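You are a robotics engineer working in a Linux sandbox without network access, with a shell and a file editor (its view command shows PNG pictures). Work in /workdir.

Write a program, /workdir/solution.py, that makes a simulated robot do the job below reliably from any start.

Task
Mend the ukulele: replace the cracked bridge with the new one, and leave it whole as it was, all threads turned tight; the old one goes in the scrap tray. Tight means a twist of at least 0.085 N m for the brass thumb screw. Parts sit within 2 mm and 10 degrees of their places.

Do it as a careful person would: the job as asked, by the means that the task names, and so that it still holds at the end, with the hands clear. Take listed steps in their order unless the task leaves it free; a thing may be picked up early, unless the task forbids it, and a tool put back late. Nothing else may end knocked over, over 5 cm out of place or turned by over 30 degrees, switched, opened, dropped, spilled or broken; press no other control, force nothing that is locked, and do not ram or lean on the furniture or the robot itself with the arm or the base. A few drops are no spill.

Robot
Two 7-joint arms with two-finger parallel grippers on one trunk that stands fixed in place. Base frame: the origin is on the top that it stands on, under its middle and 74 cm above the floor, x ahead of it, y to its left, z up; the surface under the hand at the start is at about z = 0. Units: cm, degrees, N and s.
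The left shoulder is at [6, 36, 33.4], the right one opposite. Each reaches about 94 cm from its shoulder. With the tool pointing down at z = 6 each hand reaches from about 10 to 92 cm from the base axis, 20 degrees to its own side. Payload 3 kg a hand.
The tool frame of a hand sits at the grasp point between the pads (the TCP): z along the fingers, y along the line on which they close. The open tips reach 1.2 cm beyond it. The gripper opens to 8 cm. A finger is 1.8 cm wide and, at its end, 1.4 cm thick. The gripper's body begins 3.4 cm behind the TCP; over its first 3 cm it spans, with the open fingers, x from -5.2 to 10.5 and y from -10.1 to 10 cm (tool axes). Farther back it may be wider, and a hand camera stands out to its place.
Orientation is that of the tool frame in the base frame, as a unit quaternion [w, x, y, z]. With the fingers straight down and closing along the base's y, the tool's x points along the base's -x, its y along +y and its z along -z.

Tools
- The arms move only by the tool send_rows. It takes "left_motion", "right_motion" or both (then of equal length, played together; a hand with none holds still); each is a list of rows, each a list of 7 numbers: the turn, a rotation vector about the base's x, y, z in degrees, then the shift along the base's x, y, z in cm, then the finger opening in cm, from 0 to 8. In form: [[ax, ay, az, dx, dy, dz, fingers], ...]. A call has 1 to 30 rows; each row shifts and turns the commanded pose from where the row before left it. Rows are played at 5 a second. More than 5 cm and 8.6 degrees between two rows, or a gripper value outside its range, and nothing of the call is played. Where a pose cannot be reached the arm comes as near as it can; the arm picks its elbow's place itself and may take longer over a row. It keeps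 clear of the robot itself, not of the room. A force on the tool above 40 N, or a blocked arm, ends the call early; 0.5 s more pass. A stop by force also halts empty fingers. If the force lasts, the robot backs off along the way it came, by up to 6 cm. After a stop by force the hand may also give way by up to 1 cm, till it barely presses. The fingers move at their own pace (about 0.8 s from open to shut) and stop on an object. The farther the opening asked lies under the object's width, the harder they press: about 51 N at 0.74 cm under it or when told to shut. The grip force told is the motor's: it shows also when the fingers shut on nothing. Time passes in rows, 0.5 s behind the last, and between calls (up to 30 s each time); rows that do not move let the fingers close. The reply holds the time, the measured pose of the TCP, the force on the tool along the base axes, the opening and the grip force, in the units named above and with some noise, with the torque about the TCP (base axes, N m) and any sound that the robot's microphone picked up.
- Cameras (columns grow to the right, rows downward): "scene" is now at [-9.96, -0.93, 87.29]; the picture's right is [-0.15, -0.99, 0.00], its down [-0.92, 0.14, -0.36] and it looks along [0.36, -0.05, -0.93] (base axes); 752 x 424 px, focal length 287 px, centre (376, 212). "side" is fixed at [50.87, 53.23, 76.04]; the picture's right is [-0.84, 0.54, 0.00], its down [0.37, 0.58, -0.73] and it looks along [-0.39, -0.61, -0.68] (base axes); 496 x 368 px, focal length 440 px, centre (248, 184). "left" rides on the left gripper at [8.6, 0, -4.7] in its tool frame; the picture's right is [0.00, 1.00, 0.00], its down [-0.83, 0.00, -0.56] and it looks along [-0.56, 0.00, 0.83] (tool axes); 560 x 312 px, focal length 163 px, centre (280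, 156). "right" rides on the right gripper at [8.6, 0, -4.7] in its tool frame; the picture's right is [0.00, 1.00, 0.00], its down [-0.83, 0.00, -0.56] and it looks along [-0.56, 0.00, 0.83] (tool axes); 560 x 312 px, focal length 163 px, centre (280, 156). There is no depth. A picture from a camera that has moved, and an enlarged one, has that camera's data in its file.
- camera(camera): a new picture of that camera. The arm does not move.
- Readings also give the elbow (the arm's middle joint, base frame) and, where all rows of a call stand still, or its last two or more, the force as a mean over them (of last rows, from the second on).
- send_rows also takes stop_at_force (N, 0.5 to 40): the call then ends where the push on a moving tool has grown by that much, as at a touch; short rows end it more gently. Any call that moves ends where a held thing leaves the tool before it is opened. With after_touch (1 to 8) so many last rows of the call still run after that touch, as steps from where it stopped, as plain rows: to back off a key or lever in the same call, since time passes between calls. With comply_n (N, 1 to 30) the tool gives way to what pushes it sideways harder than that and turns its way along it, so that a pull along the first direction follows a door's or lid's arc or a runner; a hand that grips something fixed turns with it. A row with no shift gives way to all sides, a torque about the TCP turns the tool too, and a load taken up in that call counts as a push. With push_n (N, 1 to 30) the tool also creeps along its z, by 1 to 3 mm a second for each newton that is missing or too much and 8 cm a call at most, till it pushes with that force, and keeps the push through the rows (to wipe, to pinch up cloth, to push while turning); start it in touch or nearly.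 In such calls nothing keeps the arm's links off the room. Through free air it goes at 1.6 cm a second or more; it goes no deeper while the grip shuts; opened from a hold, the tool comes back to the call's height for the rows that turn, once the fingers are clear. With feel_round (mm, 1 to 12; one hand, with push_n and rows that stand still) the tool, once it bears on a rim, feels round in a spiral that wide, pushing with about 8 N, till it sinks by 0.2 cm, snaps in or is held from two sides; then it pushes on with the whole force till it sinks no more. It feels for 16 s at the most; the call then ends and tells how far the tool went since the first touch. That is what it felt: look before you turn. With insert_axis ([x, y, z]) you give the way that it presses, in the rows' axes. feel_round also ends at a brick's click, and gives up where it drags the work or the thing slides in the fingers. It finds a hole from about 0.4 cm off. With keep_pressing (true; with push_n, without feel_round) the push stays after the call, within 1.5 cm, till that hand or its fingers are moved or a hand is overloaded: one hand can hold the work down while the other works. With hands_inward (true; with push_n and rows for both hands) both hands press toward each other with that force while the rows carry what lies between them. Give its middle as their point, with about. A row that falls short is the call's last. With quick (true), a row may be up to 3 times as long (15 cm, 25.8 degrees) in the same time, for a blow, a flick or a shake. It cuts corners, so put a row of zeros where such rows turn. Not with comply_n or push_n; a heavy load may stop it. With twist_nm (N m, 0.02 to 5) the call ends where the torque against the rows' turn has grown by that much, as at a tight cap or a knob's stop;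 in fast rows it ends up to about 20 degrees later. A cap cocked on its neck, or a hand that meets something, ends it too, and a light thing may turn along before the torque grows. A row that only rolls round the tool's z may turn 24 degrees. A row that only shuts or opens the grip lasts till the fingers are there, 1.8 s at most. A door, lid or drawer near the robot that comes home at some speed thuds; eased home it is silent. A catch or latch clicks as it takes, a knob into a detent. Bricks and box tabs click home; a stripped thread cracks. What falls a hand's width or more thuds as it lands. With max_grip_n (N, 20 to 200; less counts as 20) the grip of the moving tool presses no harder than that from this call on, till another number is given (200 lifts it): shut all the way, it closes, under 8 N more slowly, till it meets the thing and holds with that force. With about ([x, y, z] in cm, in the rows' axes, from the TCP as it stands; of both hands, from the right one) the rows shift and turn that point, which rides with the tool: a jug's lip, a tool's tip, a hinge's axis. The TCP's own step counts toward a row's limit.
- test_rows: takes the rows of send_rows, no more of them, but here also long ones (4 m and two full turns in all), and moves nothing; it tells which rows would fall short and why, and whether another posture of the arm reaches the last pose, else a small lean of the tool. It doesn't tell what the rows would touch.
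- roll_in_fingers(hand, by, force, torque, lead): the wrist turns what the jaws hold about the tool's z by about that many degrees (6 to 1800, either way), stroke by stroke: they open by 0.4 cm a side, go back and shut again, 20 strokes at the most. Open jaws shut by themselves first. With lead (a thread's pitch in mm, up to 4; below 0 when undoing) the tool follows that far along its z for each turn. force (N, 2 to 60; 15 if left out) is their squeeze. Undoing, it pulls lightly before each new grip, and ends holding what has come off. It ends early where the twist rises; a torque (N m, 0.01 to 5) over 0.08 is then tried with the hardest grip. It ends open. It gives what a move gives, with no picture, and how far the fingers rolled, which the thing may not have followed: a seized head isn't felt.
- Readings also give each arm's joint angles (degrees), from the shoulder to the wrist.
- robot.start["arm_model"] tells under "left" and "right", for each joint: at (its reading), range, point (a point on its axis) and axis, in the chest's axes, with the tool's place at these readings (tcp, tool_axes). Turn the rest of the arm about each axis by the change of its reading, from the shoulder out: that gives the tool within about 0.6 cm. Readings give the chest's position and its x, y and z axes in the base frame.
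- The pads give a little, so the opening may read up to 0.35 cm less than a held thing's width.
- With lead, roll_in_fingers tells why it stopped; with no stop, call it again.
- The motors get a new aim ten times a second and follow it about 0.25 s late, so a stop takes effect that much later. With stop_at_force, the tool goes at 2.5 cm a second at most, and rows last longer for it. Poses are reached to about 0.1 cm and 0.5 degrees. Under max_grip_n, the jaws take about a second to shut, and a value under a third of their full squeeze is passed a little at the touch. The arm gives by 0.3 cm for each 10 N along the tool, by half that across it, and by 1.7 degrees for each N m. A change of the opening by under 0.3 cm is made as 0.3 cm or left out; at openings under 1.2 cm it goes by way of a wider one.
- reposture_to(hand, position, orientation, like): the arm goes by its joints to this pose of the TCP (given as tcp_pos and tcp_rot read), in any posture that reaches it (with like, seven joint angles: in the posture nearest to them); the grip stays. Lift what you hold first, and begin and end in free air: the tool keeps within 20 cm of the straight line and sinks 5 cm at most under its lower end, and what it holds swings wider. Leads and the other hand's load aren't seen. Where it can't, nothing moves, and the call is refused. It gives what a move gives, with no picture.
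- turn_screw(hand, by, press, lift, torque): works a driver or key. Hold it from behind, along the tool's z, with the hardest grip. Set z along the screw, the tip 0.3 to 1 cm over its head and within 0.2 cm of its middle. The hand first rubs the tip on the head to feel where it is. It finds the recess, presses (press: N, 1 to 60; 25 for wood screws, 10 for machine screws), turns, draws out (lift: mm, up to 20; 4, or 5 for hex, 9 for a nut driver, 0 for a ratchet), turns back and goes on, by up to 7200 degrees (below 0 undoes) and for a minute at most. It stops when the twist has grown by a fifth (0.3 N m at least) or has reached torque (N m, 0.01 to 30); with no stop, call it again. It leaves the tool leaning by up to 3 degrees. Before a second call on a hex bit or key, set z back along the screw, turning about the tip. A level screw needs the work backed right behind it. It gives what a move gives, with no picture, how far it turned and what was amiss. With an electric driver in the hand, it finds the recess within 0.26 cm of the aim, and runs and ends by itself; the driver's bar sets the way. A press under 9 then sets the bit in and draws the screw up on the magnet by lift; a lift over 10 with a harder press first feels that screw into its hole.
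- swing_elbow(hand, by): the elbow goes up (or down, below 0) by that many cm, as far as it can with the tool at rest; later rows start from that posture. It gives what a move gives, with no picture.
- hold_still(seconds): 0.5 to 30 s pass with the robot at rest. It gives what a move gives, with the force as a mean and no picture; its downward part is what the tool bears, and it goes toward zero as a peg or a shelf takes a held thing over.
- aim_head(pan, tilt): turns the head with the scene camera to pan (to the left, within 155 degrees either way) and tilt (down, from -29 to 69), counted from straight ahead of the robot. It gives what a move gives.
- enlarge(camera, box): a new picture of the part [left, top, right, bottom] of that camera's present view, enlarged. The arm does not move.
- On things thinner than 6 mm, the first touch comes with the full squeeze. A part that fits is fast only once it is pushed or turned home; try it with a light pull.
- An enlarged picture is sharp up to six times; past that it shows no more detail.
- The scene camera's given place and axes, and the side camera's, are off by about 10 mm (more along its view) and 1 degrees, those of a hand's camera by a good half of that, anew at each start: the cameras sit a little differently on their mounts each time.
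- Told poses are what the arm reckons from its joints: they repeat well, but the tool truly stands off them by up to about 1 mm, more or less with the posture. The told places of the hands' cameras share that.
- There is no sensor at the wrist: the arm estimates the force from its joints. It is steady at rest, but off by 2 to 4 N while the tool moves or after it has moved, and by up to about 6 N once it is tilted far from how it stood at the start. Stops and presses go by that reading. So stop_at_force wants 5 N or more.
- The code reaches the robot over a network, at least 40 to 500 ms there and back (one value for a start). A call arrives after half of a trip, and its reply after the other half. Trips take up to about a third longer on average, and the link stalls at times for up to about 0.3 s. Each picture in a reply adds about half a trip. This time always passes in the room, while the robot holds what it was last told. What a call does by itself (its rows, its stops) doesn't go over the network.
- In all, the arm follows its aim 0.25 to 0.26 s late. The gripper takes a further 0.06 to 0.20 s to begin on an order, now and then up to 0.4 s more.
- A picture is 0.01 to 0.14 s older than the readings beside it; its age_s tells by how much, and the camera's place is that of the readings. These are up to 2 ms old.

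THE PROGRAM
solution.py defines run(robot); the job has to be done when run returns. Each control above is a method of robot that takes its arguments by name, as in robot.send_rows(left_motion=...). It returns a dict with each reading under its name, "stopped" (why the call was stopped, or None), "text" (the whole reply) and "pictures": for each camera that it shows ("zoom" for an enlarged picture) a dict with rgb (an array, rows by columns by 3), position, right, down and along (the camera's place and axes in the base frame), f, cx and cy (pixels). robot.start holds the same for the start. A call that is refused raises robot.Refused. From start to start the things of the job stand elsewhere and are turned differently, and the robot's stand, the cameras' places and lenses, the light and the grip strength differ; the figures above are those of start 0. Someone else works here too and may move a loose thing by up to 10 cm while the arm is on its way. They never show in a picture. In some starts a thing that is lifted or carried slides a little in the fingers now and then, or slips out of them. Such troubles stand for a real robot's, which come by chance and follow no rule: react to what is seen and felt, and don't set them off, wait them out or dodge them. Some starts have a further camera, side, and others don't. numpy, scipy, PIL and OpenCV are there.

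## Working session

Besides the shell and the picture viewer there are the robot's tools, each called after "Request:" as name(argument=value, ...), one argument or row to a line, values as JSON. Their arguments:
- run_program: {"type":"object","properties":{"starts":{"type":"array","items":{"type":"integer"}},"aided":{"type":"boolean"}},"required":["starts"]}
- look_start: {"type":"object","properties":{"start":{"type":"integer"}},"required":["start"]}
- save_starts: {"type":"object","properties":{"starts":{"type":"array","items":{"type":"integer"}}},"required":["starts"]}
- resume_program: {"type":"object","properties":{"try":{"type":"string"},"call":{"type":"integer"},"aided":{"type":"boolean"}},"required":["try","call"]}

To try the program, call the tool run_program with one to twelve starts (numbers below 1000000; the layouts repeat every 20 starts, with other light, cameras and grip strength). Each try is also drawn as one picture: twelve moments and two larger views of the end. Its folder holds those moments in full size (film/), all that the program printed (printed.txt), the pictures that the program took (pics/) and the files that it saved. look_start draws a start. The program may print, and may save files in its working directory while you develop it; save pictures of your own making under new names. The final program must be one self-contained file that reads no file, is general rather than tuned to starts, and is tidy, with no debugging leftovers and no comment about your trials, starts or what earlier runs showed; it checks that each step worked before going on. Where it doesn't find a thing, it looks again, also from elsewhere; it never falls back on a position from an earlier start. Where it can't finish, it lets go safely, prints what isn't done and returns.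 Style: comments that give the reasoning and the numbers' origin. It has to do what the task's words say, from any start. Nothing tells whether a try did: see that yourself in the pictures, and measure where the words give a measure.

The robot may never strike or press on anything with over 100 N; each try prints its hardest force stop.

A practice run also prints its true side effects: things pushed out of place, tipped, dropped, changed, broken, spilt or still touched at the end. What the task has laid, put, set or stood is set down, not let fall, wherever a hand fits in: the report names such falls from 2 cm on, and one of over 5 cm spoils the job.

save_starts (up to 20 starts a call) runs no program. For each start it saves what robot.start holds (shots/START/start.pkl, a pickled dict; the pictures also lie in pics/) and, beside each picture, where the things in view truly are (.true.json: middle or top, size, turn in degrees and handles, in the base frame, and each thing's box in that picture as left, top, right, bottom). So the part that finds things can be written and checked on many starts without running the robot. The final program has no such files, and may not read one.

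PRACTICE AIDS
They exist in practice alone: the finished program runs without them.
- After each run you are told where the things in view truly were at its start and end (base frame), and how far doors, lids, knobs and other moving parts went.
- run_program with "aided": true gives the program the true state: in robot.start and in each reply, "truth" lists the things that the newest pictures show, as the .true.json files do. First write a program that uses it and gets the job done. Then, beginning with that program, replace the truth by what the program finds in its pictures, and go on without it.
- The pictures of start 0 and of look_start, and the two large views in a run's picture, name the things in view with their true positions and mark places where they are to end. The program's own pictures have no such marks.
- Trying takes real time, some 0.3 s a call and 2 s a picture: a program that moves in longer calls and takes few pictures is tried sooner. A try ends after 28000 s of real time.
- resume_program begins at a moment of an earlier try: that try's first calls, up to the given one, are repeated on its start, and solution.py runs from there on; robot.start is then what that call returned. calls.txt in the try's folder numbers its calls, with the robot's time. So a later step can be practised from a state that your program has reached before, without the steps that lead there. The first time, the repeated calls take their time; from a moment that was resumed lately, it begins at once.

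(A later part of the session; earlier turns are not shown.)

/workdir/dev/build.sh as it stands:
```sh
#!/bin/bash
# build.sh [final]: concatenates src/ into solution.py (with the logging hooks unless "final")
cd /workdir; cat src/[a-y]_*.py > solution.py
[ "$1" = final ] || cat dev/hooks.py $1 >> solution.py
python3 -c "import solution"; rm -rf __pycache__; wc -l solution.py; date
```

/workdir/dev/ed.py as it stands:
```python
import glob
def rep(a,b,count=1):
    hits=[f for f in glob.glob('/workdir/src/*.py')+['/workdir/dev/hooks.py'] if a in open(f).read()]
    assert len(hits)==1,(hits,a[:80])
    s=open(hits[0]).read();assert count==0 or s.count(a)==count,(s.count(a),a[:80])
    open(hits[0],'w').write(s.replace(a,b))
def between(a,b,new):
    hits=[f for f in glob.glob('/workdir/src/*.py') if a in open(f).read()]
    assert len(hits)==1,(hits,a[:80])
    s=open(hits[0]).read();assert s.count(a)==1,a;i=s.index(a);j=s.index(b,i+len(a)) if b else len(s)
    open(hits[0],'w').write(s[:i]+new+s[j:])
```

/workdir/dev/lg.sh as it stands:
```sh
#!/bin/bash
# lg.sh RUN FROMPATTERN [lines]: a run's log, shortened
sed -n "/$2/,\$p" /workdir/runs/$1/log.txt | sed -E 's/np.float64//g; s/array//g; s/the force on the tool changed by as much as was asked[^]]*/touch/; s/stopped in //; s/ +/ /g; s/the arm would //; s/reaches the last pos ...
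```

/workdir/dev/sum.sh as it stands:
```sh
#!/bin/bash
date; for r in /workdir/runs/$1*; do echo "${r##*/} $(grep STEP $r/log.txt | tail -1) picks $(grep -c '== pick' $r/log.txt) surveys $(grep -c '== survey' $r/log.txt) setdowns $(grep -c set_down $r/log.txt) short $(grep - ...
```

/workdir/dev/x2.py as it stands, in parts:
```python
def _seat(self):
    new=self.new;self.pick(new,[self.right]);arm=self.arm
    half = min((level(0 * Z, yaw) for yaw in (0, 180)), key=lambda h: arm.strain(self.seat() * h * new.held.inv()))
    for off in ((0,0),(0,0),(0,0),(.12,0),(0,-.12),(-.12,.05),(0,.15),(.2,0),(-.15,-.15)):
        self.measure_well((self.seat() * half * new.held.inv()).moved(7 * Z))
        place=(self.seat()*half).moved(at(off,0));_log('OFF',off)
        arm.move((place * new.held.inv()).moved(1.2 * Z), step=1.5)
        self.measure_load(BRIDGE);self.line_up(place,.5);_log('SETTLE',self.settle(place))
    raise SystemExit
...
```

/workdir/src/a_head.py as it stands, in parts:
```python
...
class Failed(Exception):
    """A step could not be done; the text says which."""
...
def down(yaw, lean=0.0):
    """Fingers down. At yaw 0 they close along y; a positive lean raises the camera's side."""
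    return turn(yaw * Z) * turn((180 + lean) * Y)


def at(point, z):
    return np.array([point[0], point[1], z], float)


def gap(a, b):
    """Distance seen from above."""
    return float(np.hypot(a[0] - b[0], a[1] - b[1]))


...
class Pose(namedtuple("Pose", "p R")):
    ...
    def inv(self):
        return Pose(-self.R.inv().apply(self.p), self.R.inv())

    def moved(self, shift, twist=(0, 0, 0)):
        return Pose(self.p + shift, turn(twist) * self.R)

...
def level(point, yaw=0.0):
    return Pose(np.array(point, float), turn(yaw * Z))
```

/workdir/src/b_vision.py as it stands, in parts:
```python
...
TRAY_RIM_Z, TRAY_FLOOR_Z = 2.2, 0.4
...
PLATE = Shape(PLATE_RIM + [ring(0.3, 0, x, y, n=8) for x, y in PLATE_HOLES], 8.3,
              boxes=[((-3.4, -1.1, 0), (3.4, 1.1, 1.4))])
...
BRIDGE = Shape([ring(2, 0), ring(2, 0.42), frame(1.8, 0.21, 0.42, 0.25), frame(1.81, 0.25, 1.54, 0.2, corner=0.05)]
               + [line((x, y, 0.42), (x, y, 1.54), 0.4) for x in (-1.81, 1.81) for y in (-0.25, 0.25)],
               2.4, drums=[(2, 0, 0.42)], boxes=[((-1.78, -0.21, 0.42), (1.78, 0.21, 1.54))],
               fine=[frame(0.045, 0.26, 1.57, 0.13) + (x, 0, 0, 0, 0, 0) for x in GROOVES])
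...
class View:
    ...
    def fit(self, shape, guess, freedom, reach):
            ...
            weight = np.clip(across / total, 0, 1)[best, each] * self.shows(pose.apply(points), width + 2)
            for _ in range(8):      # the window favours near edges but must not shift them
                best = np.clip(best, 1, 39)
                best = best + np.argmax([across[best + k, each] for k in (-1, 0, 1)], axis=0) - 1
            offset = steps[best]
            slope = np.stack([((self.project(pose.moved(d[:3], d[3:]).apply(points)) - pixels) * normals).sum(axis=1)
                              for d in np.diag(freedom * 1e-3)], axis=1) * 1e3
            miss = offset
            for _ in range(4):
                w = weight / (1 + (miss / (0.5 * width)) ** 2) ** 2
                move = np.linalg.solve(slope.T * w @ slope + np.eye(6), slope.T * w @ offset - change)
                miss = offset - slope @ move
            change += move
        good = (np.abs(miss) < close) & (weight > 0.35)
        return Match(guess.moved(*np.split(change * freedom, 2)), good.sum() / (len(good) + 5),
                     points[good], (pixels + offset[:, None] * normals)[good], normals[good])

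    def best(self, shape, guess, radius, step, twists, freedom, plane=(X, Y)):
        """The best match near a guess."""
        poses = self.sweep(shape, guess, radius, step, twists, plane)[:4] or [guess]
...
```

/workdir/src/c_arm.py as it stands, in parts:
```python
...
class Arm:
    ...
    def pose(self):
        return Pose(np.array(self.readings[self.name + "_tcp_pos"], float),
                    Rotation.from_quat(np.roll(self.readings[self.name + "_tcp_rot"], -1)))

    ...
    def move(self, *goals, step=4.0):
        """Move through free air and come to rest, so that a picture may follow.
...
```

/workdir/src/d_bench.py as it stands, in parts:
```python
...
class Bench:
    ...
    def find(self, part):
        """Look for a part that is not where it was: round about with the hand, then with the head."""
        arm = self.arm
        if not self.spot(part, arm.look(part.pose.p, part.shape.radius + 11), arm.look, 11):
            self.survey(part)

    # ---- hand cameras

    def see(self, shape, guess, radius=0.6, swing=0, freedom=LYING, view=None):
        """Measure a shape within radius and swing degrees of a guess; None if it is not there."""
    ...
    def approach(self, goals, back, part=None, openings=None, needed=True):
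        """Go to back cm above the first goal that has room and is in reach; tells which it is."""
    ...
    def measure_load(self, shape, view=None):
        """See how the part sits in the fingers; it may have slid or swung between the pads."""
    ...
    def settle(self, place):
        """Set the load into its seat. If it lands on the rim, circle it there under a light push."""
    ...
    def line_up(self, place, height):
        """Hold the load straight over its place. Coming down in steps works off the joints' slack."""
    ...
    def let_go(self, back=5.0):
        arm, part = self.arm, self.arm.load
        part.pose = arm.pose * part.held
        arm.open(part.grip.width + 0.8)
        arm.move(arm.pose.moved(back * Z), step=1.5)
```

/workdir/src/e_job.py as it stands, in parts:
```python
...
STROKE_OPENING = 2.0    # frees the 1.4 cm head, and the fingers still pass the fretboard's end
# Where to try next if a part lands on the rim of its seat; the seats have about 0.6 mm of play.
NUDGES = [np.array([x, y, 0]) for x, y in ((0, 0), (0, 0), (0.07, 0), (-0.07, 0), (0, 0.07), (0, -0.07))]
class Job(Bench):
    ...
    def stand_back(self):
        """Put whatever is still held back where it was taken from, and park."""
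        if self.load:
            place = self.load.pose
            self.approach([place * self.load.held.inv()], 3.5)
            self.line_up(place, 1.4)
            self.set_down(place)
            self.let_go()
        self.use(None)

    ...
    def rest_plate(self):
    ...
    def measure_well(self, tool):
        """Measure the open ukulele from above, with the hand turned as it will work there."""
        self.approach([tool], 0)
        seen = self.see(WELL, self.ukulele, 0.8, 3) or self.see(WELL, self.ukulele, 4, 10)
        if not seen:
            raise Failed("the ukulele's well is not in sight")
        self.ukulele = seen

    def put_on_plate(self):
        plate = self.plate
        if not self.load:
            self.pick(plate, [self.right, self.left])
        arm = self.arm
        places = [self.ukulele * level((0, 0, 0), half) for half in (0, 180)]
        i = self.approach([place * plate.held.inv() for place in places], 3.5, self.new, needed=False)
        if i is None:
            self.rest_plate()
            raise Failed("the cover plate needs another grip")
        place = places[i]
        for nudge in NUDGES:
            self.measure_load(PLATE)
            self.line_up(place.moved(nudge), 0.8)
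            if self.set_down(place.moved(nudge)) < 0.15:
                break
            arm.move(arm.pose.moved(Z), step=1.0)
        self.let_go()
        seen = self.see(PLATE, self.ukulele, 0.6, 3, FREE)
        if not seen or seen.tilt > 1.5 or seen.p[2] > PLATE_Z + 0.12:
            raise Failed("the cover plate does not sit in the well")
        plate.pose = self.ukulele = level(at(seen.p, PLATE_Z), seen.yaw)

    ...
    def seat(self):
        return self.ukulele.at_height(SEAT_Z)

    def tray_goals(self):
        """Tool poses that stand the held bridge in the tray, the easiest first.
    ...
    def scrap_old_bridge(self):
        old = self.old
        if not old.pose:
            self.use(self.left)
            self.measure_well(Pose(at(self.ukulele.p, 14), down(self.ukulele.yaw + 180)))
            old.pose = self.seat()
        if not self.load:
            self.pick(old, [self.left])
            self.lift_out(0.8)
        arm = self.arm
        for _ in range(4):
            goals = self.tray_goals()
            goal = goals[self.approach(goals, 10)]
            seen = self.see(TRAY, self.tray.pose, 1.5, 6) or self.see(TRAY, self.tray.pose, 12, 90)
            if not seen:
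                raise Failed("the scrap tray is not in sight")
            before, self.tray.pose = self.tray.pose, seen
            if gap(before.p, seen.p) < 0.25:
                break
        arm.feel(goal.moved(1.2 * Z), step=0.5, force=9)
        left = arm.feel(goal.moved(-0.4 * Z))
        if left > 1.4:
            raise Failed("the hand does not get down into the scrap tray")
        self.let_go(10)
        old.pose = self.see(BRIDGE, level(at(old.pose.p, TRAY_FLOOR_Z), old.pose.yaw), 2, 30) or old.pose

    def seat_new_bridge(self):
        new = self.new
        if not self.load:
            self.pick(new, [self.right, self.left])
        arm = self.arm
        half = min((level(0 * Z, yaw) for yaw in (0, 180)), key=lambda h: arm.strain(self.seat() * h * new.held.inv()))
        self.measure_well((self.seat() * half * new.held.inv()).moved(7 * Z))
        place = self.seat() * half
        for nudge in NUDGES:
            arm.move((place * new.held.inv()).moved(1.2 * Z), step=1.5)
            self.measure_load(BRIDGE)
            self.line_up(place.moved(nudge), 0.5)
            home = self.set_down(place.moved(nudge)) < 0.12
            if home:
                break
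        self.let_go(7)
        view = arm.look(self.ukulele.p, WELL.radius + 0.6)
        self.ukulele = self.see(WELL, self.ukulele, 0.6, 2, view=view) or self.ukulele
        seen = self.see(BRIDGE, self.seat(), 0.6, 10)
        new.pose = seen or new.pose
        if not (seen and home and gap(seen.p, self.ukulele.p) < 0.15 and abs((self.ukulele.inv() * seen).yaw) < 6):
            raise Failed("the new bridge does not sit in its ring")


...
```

```bash
cd /workdir; dev/lg.sh 024_start55 shut 170 | grep -E "OFF|SETTLE|set_down|WELL|measure_load|limit" | cut -c1-110
```

```text
625#304 m004_WELL r 0.8 ly [27.13 2.89 6.3 ] y-0.0 t0.0 s0.77
625#304 OFF (0, 0)
627#306 measure_load (([0.12, 0.02, 1.88]), ([ 0.22, -0.13, -0.43]))
634#311 set_down ((0.22), '[27.17 2.86 5.22] y-179.9 t0.2')
641#313 set_down ((-0.02), '[27.12 2.88 4.98] y179.9 t0.1')
641#313 SETTLE True
643#316 m006_WELL r 0.8 ly [27.12 2.89 6.3 ] y-0.0 t0.0 s0.76
643#316 OFF (0, 0)
645#318 measure_load (([0.07, 0. , 1.88]), ([ 0.22, -0.13, -0.04]))
652#323 set_down ((0.24), '[27.14 2.89 5.24] y-180.0 t0.2')
659#325 set_down ((-0.05), '[27.07 2.9 4.95] y-179.8 t0.1')
659#325 SETTLE True
661#328 m008_WELL r 0.8 ly [27.12 2.88 6.3 ] y0.0 t0.0 s0.74
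661#328 OFF (0, 0)
663#330 measure_load (([0.1 , 0.01, 1.88]), ([ 0.22, -0.13, -0.11]))
669#334 set_down ((0.24), '[27.16 2.89 5.24] y-179.8 t0.1')
677#336 set_down ((-0.01), '[27.1 2.86 4.99] y179.9 t0.0')
677#336 SETTLE True
679#339 m010_WELL r 0.8 ly [27.1 2.88 6.3 ] y-0.0 t0.0 s0.78
679#339 OFF (0.12, 0)
681#341 measure_load (([0.05, 0.03, 1.82]), ([ 0.35, -1.38, -0.63]))
686#344 set_down ((0.3), '[27.27 2.9 5.3 ] y-179.9 t0.0')
693#346 set_down ((0.02), '[27.05 2.91 5.02] y-179.9 t0.2')
693#346 SETTLE True
695#349 m012_WELL r 0.8 ly [27.13 2.91 6.3 ] y-0.2 t0.0 s0.73
695#349 OFF (0, -0.12)
697#351 measure_load (([0.07, 0.02, 1.82]), ([ 0.34, -1.39, -0.16]))
704#356 set_down ((0.16), '[27.07 2.89 5.16] y179.6 t0.2')
712#358 set_down ((0.22), '[27.11 2.79 5.22] y-180.0 t0.1')
712#358 SETTLE False
714#361 m014_WELL r 0.8 ly [27.16 2.89 6.3 ] y-0.2 t0.0 s0.75
714#361 OFF (-0.12, 0.05)
716#363 measure_load (([0.07, 0.03, 1.82]), ([ 0.35, -1.39, -0.27]))
722#368 set_down ((0.05), '[27.04 2.93 5.05] y179.8 t0.1')
722#368 SETTLE True
724#371 m016_WELL r 0.8 ly [27.17 2.9 6.3 ] y-0.2 t0.0 s0.75
724#371 OFF (0, 0.15)
726#373 measure_load (([0.08, 0. , 1.82]), ([ 0.35, -1.38, -0.63]))
733#378 set_down ((0.3), '[27.22 3. 5.3 ] y-179.7 t0.4')
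740#380 set_down ((0.04), '[27.21 3.07 5.04] y179.7 t0.2')
740#380 SETTLE True
742#383 m018_WELL r 0.8 ly [27.27 3.06 6.3 ] y-0.8 t0.0 s0.69
742#383 OFF (0.2, 0)
745#385 measure_load (([ 0.06, -0. , 1.82]), ([ 0.34, -1.38, -0.33]))
751#390 set_down ((0.29), '[27.47 3.04 5.29] y179.1 t0.2')
758#392 set_down ((0.28), '[27.51 3.04 5.28] y179.5 t0.2')
758#392 SETTLE False
760#395 m020_WELL r 0.8 ly [27.24 3.06 6.3 ] y-0.8 t0.0 s0.76
760#395 OFF (-0.15, -0.15)
762#397 measure_load (([ 0.06, -0.01, 1.82]), ([ 0.34, -1.38, -0.06]))
769#402 set_down ((0.26), '[27.13 2.97 5.26] y179.3 t0.5')
776#404 set_down ((0.04), '[27.06 2.87 5.04] y179.3 t0.3')
776#404 SETTLE True
```

```bash
cd /workdir/dev; cat > e1.py <<'E'
from ed import *
between('''        self.measure_well((self.seat() * half''','''        self.let_go(7)''','''        for _ in range(5):
            self.measure_well((self.seat() * half * new.held.inv()).moved(7 * Z))
            place = self.seat() * half
            arm.move((place * new.held.inv()).moved(1.6 * Z), step=1.5)
            self.measure_load(BRIDGE)
            self.line_up(place, 0.5)
            if self.settle(place):
                break
        else:
            raise Failed("the new bridge does not go into its ring")
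''')
rep("if not (seen and home and gap","if not (seen and gap")
between('''        place = places[i]
        for nudge in NUDGES:''','''        self.let_go()
        seen = self.see(PLATE, self.ukulele''','''        for _ in range(4):
            self.measure_load(PLATE)
            self.line_up(places[i], 0.8)
            if self.settle(places[i]):
                break
            arm.move(arm.pose.moved(1.5 * Z), step=1.0)
        else:
            self.rest_plate()
            self.measure_well(Pose(at(self.ukulele.p, 14), down(self.ukulele.yaw + 180)))
            raise Failed("the cover plate does not go into the well")
''')
rep('''# Where to try next if a part lands on the rim of its seat; the seats have about 0.6 mm of play.''','''# Where to try next if a screw lands on the rim of its hole, which has about 0.6 mm of play.''')
rep('''        old.pose = self.see(BRIDGE, level(at(old.pose.p, TRAY_FLOOR_Z), old.pose.yaw), 2, 30) or old.pose
''','''        seen = self.see(BRIDGE, level(at(old.pose.p, TRAY_FLOOR_Z), old.pose.yaw), 2, 30)
        if not seen:
            raise Failed("the cracked bridge does not stand in the scrap tray")
        old.pose = seen
''')
rep('''        arm = self.arm
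        for _ in range(4):
            goals = self.tray_goals()
            goal = goals[self.approach(goals, 10)]
''','''        arm = self.arm
        for _ in range(4):
            goals = self.tray_goals()
            goal = goals[self.approach(goals, 10)]
            held = old.held
            self.measure_load(BRIDGE)
''')
rep("            if gap(before.p, seen.p) < 0.25:","            if gap(before.p, seen.p) < 0.25 and np.linalg.norm(held.p - old.held.p) < 0.25:")
E
python3 e1.py; ./build.sh
```

```text
1432 solution.py
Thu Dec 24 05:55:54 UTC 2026
```

Request:
run_program(
  starts=[62,63,64,65,69,75,76,77,78,79,86,87],
  aided=true,
)

```text
start 62: the program ran to its end; ended at 832 s after 341 calls; force stops 1, the hardest at 40 N; side effects: none; picture: runs/025_start62/film.png
truly, at the start (base frame, cm): new bridge middle [42.8, 21.3, 0.8], turned 93.0 degrees; cover plate middle [32.0, -2.0, 6.6], turned -90.0 degrees; brass thumb screw middle [32.0, 5.3, 6.2], turned -90.0 degrees; brass thumb screw middle [32.0, -9.3, 6.2], turned -90.0 degrees; scrap tray top [24.0, -25.5, 0.4], turned 90.0 degrees; resonator leaflet middle [60.0, -17.9, 13.3], turned -98.0 degrees; resonator ukulele middle [32.0, -17.7, 3.9], turned -90.0 degrees; pickup leaflet middle [62.9, 50.0, 13.3], turned -90.0 degrees; scrap tray middle [24.0, -25.5, 1.1], turned -90.0 degrees; polish bottle middle [37.5, -53.5, 4.1], turned -90.0 degrees; black screw coil middle [42.5, 39.0, 0.6], turned -90.0 degrees
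truly, at the end (base frame, cm): new bridge middle [32.1, -2.0, 5.8], turned 89.0 degrees; cover plate middle [32.0, -2.0, 6.6], turned -91.0 degrees; brass thumb screw middle [32.1, 5.3, 6.2], turned 88.0 degrees; brass thumb screw middle [31.9, -9.3, 6.2], turned 66.0 degrees; cracked bridge middle [23.1, -25.6, 1.2], turned -68.0 degrees; scrap tray top [24.0, -25.5, 0.4], turned 90.0 degrees

start 63: the program ran to its end; ended at 988 s after 388 calls; force stops 0; side effects: none; picture: runs/025_start63/film.png
truly, at the start (base frame, cm): new bridge middle [27.7, 20.9, 0.8], turned 159.0 degrees; cover plate middle [22.0, 3.0, 6.6], turned -90.0 degrees; brass thumb screw middle [22.0, 10.3, 6.2], turned -90.0 degrees; brass thumb screw middle [22.0, -4.3, 6.2], turned -90.0 degrees; cracked bridge middle [22.0, 3.0, 5.8], turned -90.0 degrees; scrap tray top [14.0, -20.5, 0.4], turned 90.0 degrees; pickup leaflet middle [52.8, 55.0, 13.3], turned -90.0 degrees; resonator leaflet middle [46.0, 6.8, 13.3], turned -95.0 degrees; black screw coil middle [32.5, 44.0, 0.6], turned -90.0 degrees
truly, at the end (base frame, cm): new bridge middle [22.0, 2.8, 5.8], turned 89.0 degrees; cover plate middle [22.0, 2.8, 6.6], turned 89.0 degrees; brass thumb screw middle [22.1, 10.1, 6.2], turned 46.0 degrees; brass thumb screw middle [21.9, -4.5, 6.2], turned 38.0 degrees; cracked bridge middle [13.2, -18.4, 1.2], turned -56.0 degrees; scrap tray top [14.0, -20.5, 0.4], turned 90.0 degrees
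Could not tighten the neck screw: a thumb screw does not get tight

start 64: the program ran to its end; ended at 935 s after 358 calls; force stops 0; side effects: none; picture: runs/025_start64/film.png
truly, at the start (base frame, cm): new bridge middle [33.8, 16.3, 0.8], turned -15.0 degrees; cover plate middle [32.0, -2.0, 6.6], turned -90.0 degrees; brass thumb screw middle [32.0, 5.3, 6.2], turned -90.0 degrees; brass thumb screw middle [32.0, -9.3, 6.2], turned -90.0 degrees; cracked bridge middle [32.0, -2.0, 5.8], turned -90.0 degrees; scrap tray top [24.0, -25.5, 0.4], turned 90.0 degrees; resonator leaflet middle [53.8, -2.1, 13.3], turned -88.0 degrees; polish bottle middle [37.5, -53.5, 4.1], turned -90.0 degrees; resonator ukulele middle [32.0, -17.7, 3.9], turned -90.0 degrees; scrap tray middle [24.0, -25.5, 1.1], turned -90.0 degrees; oil vial middle [31.0, -54.5, 3.0], turned -90.0 degrees; duster middle [53.9, -64.2, 2.5], its own corners [[55.2, -54.6, 0.1], [50.9, -63.3, 0.1], [53.8, -70.8, 0.1], [52.8, -60.4, 4.2]], 16% lying open; pickup leaflet middle [62.9, 50.0, 13.3], turned -90.0 degrees; black screw coil middle [42.5, 39.0, 0.6], turned -90.0 degrees
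truly, at the end (base frame, cm): new bridge middle [32.1, -2.0, 5.8], turned -91.0 degrees; cover plate middle [32.0, -2.1, 6.6], turned -91.0 degrees; brass thumb screw middle [32.1, 5.3, 6.2], turned 49.0 degrees; brass thumb screw middle [31.9, -9.3, 6.2], turned 74.0 degrees; cracked bridge middle [23.1, -25.3, 1.2], turned -59.0 degrees; scrap tray top [24.0, -25.5, 0.4], turned 90.0 degrees

start 65: the program ran to its end; ended at 802 s after 344 calls; force stops 0; side effects: none; picture: runs/025_start65/film.png
truly, at the start (base frame, cm): new bridge middle [35.9, 13.6, 0.8], turned -12.0 degrees; cover plate middle [22.0, -2.0, 6.6], turned -90.0 degrees; brass thumb screw middle [22.0, 5.3, 6.2], turned -90.0 degrees; brass thumb screw middle [22.0, -9.3, 6.2], turned -90.0 degrees; cracked bridge middle [22.0, -2.0, 5.8], turned -90.0 degrees; scrap tray top [14.0, -25.5, 0.4], turned 90.0 degrees; resonator leaflet middle [45.0, -17.3, 13.3], turned -87.0 degrees; polish bottle middle [27.5, -53.5, 4.1], turned -90.0 degrees; duster middle [43.9, -64.3, 2.5], its own corners [[45.1, -54.6, 0.1], [40.9, -63.3, 0.1], [43.8, -70.9, 0.1], [42.7, -60.4, 4.2]], 16% lying open; resonator ukulele middle [22.0, -17.7, 3.9], turned -90.0 degrees; scrap tray middle [14.0, -25.5, 1.1], turned -90.0 degrees
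truly, at the end (base frame, cm): new bridge middle [22.0, -2.2, 5.8], turned 89.0 degrees; cover plate middle [22.0, -2.2, 6.6], turned -91.0 degrees; brass thumb screw middle [22.1, 5.1, 6.2], turned 157.0 degrees; brass thumb screw middle [21.9, -9.5, 6.2], turned 87.0 degrees; cracked bridge middle [13.9, -23.5, 1.2], turned -8.0 degrees; scrap tray top [14.0, -25.5, 0.4], turned 90.0 degrees

start 69: the program ran to its end; ended at 618 s after 294 calls; force stops 0; side effects: rz cover is still touched; picture: runs/025_start69/film.png
truly, at the start (base frame, cm): new bridge middle [29.3, 23.1, 0.8], turned -155.0 degrees; cover plate middle [27.0, -2.0, 6.6], turned -90.0 degrees; brass thumb screw middle [27.0, 5.3, 6.2], turned -90.0 degrees; brass thumb screw middle [27.0, -9.3, 6.2], turned -90.0 degrees; cracked bridge middle [27.0, -2.0, 5.8], turned -90.0 degrees; scrap tray top [19.0, -25.5, 0.4], turned 90.0 degrees; resonator leaflet middle [54.8, 0.1, 13.3], turned -83.0 degrees; black screw coil middle [37.5, 39.0, 0.6], turned -90.0 degrees; pickup leaflet middle [57.9, 50.0, 13.3], turned -90.0 degrees; polish bottle middle [32.5, -53.5, 4.1], turned -90.0 degrees; resonator ukulele middle [27.0, -17.7, 3.9], turned -90.0 degrees
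truly, at the end (base frame, cm): new bridge middle [27.0, -2.0, 5.8], turned -90.0 degrees; cover plate middle [32.7, -1.6, 41.6], turned 142.0 degrees; brass thumb screw middle [21.0, 18.6, 1.6], turned 128.0 degrees; brass thumb screw middle [21.1, 14.5, 1.6], turned 140.0 degrees; cracked bridge middle [18.1, -23.4, 1.2], turned -53.0 degrees; scrap tray top [19.0, -25.5, 0.4], turned 90.0 degrees; resonator ukulele middle [27.3, -17.7, 3.9], turned -89.0 degrees; resonator leaflet middle [54.8, 0.1, 13.3], turned -83.0 degrees
Could not put the cover plate on: the right hand cannot get to [13. 13.  1.]
Could not put the cover plate on: the right hand cannot get to [13. 13.  1.]
Could not put the cover plate on: the right hand cannot get to [13. 13.  1.]
Not done: put the cover plate on; put the neck screw in; start the neck screw; put the tail screw in; start the tail screw; tighten the tail screw; tighten the neck screw
Could not get the hands clear: the right hand cannot get to [ 9. 19.  1.]
Could not get the hands clear: the right hand cannot get to [ 9. 19.  1.]
Could not get the hands clear: the right hand cannot get to [ 9. 19.  1.]

start 75: the program ran to its end; ended at 860 s after 342 calls; force stops 0; side effects: none; picture: runs/025_start75/film.png
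truly, at the start (base frame, cm): new bridge middle [31.4, 27.1, 0.8], turned 158.0 degrees; cover plate middle [27.0, 3.0, 6.6], turned -90.0 degrees; brass thumb screw middle [27.0, 10.3, 6.2], turned -90.0 degrees; brass thumb screw middle [27.0, -4.3, 6.2], turned -90.0 degrees; cracked bridge middle [27.0, 3.0, 5.8], turned -90.0 degrees; scrap tray top [19.0, -20.5, 0.4], turned 90.0 degrees; resonator leaflet middle [56.9, 0.7, 13.3], turned -88.0 degrees; resonator ukulele middle [27.0, -12.7, 3.9], turned -90.0 degrees; pickup leaflet middle [57.8, 55.0, 13.3], turned -90.0 degrees; scrap tray middle [19.0, -20.5, 1.1], turned -90.0 degrees; black screw coil middle [37.5, 44.0, 0.6], turned -90.0 degrees; polish bottle middle [32.5, -48.5, 4.1], turned -90.0 degrees
truly, at the end (base frame, cm): new bridge middle [27.1, 2.9, 5.8], turned -89.0 degrees; cover plate middle [27.1, 3.0, 6.6], turned -90.0 degrees; brass thumb screw middle [27.1, 10.2, 6.2], turned 28.0 degrees; brass thumb screw middle [27.0, -4.4, 6.2], turned 86.0 degrees; cracked bridge middle [18.0, -18.2, 1.2], turned -52.0 degrees; scrap tray top [19.0, -20.5, 0.4], turned 90.0 degrees

start 76: the program ran to its end; ended at 868 s after 354 calls; force stops 0; side effects: none; picture: runs/025_start76/film.png
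truly, at the start (base frame, cm): new bridge middle [44.3, 22.2, 0.8], turned -37.0 degrees; cover plate middle [32.0, -2.0, 6.6], turned -90.0 degrees; brass thumb screw middle [32.0, 5.3, 6.2], turned -90.0 degrees; brass thumb screw middle [32.0, -9.3, 6.2], turned -90.0 degrees; cracked bridge middle [32.0, -2.0, 5.8], turned -90.0 degrees; scrap tray top [24.0, -25.5, 0.4], turned 90.0 degrees; resonator leaflet middle [56.1, -4.6, 13.3], turned -96.0 degrees; pickup leaflet middle [62.9, 50.0, 13.3], turned -90.0 degrees; resonator ukulele middle [32.0, -17.7, 3.9], turned -90.0 degrees; scrap tray middle [24.0, -25.5, 1.1], turned -90.0 degrees; polish bottle middle [37.5, -53.5, 4.1], turned -90.0 degrees; black screw coil middle [42.5, 39.0, 0.6], turned -90.0 degrees
truly, at the end (base frame, cm): new bridge middle [32.0, -2.3, 5.8], turned 89.0 degrees; cover plate middle [32.0, -2.3, 6.6], turned -90.0 degrees; brass thumb screw middle [32.1, 5.1, 6.2], turned 80.0 degrees; brass thumb screw middle [31.9, -9.5, 6.2], turned 80.0 degrees; cracked bridge middle [23.0, -25.4, 1.2], turned -59.0 degrees; scrap tray top [24.0, -25.5, 0.4], turned 90.0 degrees

start 77: the program ran to its end; ended at 824 s after 338 calls; force stops 0; side effects: none; picture: runs/025_start77/film.png
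truly, at the start (base frame, cm): new bridge middle [45.9, 18.6, 0.8], turned -90.0 degrees; cover plate middle [32.0, 3.0, 6.6], turned -90.0 degrees; brass thumb screw middle [32.0, 10.3, 6.2], turned -90.0 degrees; brass thumb screw middle [32.0, -4.3, 6.2], turned -90.0 degrees; cracked bridge middle [32.0, 3.0, 5.8], turned -90.0 degrees; scrap tray top [24.0, -20.5, 0.4], turned 90.0 degrees; resonator leaflet middle [58.6, -13.6, 13.3], turned -81.0 degrees; black screw coil middle [42.5, 44.0, 0.6], turned -90.0 degrees; pickup leaflet middle [62.9, 55.0, 13.3], turned -90.0 degrees; polish bottle middle [37.5, -48.5, 4.1], turned -90.0 degrees; resonator ukulele middle [32.0, -12.7, 3.9], turned -90.0 degrees
truly, at the end (base frame, cm): new bridge middle [32.0, 2.8, 5.8], turned -90.0 degrees; cover plate middle [32.0, 2.8, 6.6], turned -90.0 degrees; brass thumb screw middle [32.0, 10.1, 6.2], turned 78.0 degrees; brass thumb screw middle [32.0, -4.5, 6.2], turned 77.0 degrees; cracked bridge middle [23.1, -18.3, 1.2], turned -58.0 degrees; scrap tray top [24.0, -20.5, 0.4], turned 90.0 degrees

start 78: the program ran to its end; ended at 956 s after 361 calls; force stops 0; side effects: none; picture: runs/025_start78/film.png
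truly, at the start (base frame, cm): new bridge middle [25.0, 23.3, 0.8], turned 42.0 degrees; cover plate middle [27.0, -2.0, 6.6], turned -90.0 degrees; brass thumb screw middle [27.0, 5.3, 6.2], turned -90.0 degrees; brass thumb screw middle [27.0, -9.3, 6.2], turned -90.0 degrees; cracked bridge middle [27.0, -2.0, 5.8], turned -90.0 degrees; scrap tray top [19.0, -25.5, 0.4], turned 90.0 degrees; resonator leaflet middle [48.6, 0.3, 13.3], turned -89.0 degrees; pickup leaflet middle [57.9, 50.0, 13.3], turned -90.0 degrees; black screw coil middle [37.5, 39.0, 0.6], turned -90.0 degrees
truly, at the end (base frame, cm): new bridge middle [27.2, -2.1, 5.8], turned 89.0 degrees; cover plate middle [27.2, -2.0, 6.6], turned -92.0 degrees; brass thumb screw middle [27.4, 5.2, 6.2], turned 67.0 degrees; brass thumb screw middle [26.9, -9.4, 6.2], turned 65.0 degrees; cracked bridge middle [18.0, -23.3, 1.2], turned -53.0 degrees; scrap tray top [19.0, -25.5, 0.4], turned 90.0 degrees
Could not put the cover plate on: the cover plate has slipped out of the fingers

start 79: the program ran to its end; ended at 947 s after 360 calls; force stops 0; side effects: none; picture: runs/025_start79/film.png
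truly, at the start (base frame, cm): new bridge middle [23.3, 18.6, 0.8], turned 137.0 degrees; cover plate middle [22.0, -2.0, 6.6], turned -90.0 degrees; brass thumb screw middle [22.0, 5.3, 6.2], turned -90.0 degrees; brass thumb screw middle [22.0, -9.3, 6.2], turned -90.0 degrees; cracked bridge middle [22.0, -2.0, 5.8], turned -90.0 degrees; scrap tray top [14.0, -25.5, 0.4], turned 90.0 degrees; resonator leaflet middle [49.4, -21.0, 13.3], turned -88.0 degrees; pickup leaflet middle [52.9, 50.0, 13.3], turned -90.0 degrees; duster middle [43.9, -64.2, 2.5], its own corners [[45.2, -54.6, 0.1], [40.9, -63.3, 0.1], [43.8, -70.8, 0.1], [42.8, -60.4, 4.2]], 16% lying open; polish bottle middle [27.5, -53.5, 4.1], turned -90.0 degrees
truly, at the end (base frame, cm): new bridge middle [22.0, -2.3, 5.8], turned -89.0 degrees; cover plate middle [22.0, -2.2, 6.6], turned -91.0 degrees; brass thumb screw middle [22.1, 5.1, 6.2], turned 132.0 degrees; brass thumb screw middle [21.9, -9.5, 6.2], turned 116.0 degrees; cracked bridge middle [15.2, -23.4, 1.2], turned -48.0 degrees; scrap tray top [14.0, -25.5, 0.4], turned 90.0 degrees
Could not put the cover plate on: it found no way there; nothing moved

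start 86: the program ran to its end; ended at 866 s after 362 calls; force stops 0; side effects: none; picture: runs/025_start86/film.png
truly, at the start (base frame, cm): new bridge middle [24.1, 21.8, 0.8], turned 51.0 degrees; cover plate middle [22.0, -2.0, 6.6], turned -90.0 degrees; brass thumb screw middle [22.0, 5.3, 6.2], turned -90.0 degrees; brass thumb screw middle [22.0, -9.3, 6.2], turned -90.0 degrees; cracked bridge middle [22.0, -2.0, 5.8], turned -90.0 degrees; scrap tray top [14.0, -25.5, 0.4], turned 90.0 degrees; resonator leaflet middle [47.6, -20.6, 13.3], turned -104.0 degrees; pickup leaflet middle [52.9, 50.0, 13.3], turned -90.0 degrees; duster middle [43.9, -64.3, 2.5], its own corners [[45.1, -54.6, 0.1], [40.9, -63.3, 0.1], [43.8, -70.9, 0.1], [42.7, -60.4, 4.2]], 16% lying open; polish bottle middle [27.5, -53.5, 4.1], turned -90.0 degrees
truly, at the end (base frame, cm): new bridge middle [22.0, -2.0, 5.8], turned 89.0 degrees; cover plate middle [22.1, -2.0, 6.6], turned -91.0 degrees; brass thumb screw middle [22.1, 5.3, 6.2], turned 67.0 degrees; brass thumb screw middle [21.9, -9.3, 6.2], turned 62.0 degrees; cracked bridge middle [13.8, -23.4, 1.2], turned -9.0 degrees; scrap tray top [14.0, -25.5, 0.4], turned 90.0 degrees

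start 87: the program ran to its end; ended at 1000 s after 392 calls; force stops 0; side effects: none; picture: runs/025_start87/film.png
truly, at the start (base frame, cm): new bridge middle [31.2, 20.4, 0.8], turned 81.0 degrees; cover plate middle [22.0, -2.0, 6.6], turned -90.0 degrees; brass thumb screw middle [22.0, 5.3, 6.2], turned -90.0 degrees; brass thumb screw middle [22.0, -9.3, 6.2], turned -90.0 degrees; scrap tray top [14.0, -25.5, 0.4], turned 90.0 degrees; resonator leaflet middle [47.6, -11.0, 13.3], turned -79.0 degrees; pickup leaflet middle [52.9, 50.0, 13.3], turned -90.0 degrees
truly, at the end (base frame, cm): new bridge middle [22.1, -2.1, 5.8], turned 90.0 degrees; cover plate middle [22.1, -2.1, 6.6], turned -92.0 degrees; brass thumb screw middle [22.3, 5.2, 6.2], turned 77.0 degrees; brass thumb screw middle [21.9, -9.4, 6.2], turned 81.0 degrees; cracked bridge middle [14.0, -23.5, 1.2], turned -8.0 degrees; scrap tray top [14.0, -25.5, 0.4], turned 90.0 degrees
```

```bash
cd /workdir; dev/sum.sh 025; grep "== find" runs/025*/log.txt
```

```text
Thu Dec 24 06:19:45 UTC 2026
025_start62 824#337 #### STEP get the hands clear picks 8 surveys 2 setdowns 7 short 0
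351#131   ! send_rows ['stopped in row 1 (right hand): the force on the tool passed its limit at 40 N (the readings are from after the'] [26.08, 14.6, 2.85] [-1.4, -1.7, 2.6] 2.17
025_start63 979#384 #### STEP get the hands clear picks 8 surveys 2 setdowns 8 short 1
929#362 XXXX Failed('a thumb screw does not get tight') ['tighten']
025_start64 927#354 #### STEP get the hands clear picks 8 surveys 2 setdowns 7 short 0
025_start65 794#340 #### STEP get the hands clear picks 8 surveys 2 setdowns 7 short 0
025_start69 608#285 #### STEP get the hands clear picks 6 surveys 2 setdowns 12 short 0
594#273 XXXX Failed('the right hand cannot get to [13. 13.  1.]') ['put_on_plate', 'rest_plate', 'approach']
601#279 XXXX Failed('the right hand cannot get to [13. 13.  1.]') ['put_on_plate', 'rest_plate', 'approach']
608#285 XXXX Failed('the right hand cannot get to [13. 13.  1.]') ['put_on_plate', 'rest_plate', 'approach']
611#288 XXXX Failed('the right hand cannot get to [ 9. 19.  1.]') ['stand_back', 'approach']
614#291 XXXX Failed('the right hand cannot get to [ 9. 19.  1.]') ['stand_back', 'approach']
025_start75 852#338 #### STEP get the hands clear picks 8 surveys 2 setdowns 8 short 0
025_start76 859#350 #### STEP get the hands clear picks 8 surveys 2 setdowns 7 short 0
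025_start77 816#334 #### STEP get the hands clear picks 8 surveys 2 setdowns 7 short 0
025_start78 946#357 #### STEP get the hands clear picks 9 surveys 2 setdowns 7 short 0
600#230 XXXX Failed('the cover plate has slipped out of the fingers') ['put_on_plate', 'approach', 'move', 'send', 'call']
025_start79 937#353 #### STEP get the hands clear picks 8 surveys 2 setdowns 8 short 1
598#234 XXXX Refused('it found no way there; nothing moved') ['put_on_plate', 'approach', 'withdraw', 'take_posture', 'take_posture', 'take_posture', 'call', 'call', '_answer']
025_start86 858#358 #### STEP get the hands clear picks 8 surveys 2 setdowns 11 short 0
025_start87 991#388 #### STEP get the hands clear picks 8 surveys 2 setdowns 13 short 0
runs/025_start63/log.txt:566#221 == find cover plate cpu84
runs/025_start78/log.txt:583#219 == find cover plate cpu88
runs/025_start78/log.txt:607#235 == find cover plate cpu90
runs/025_start79/log.txt:576#223 == find cover plate cpu95
```

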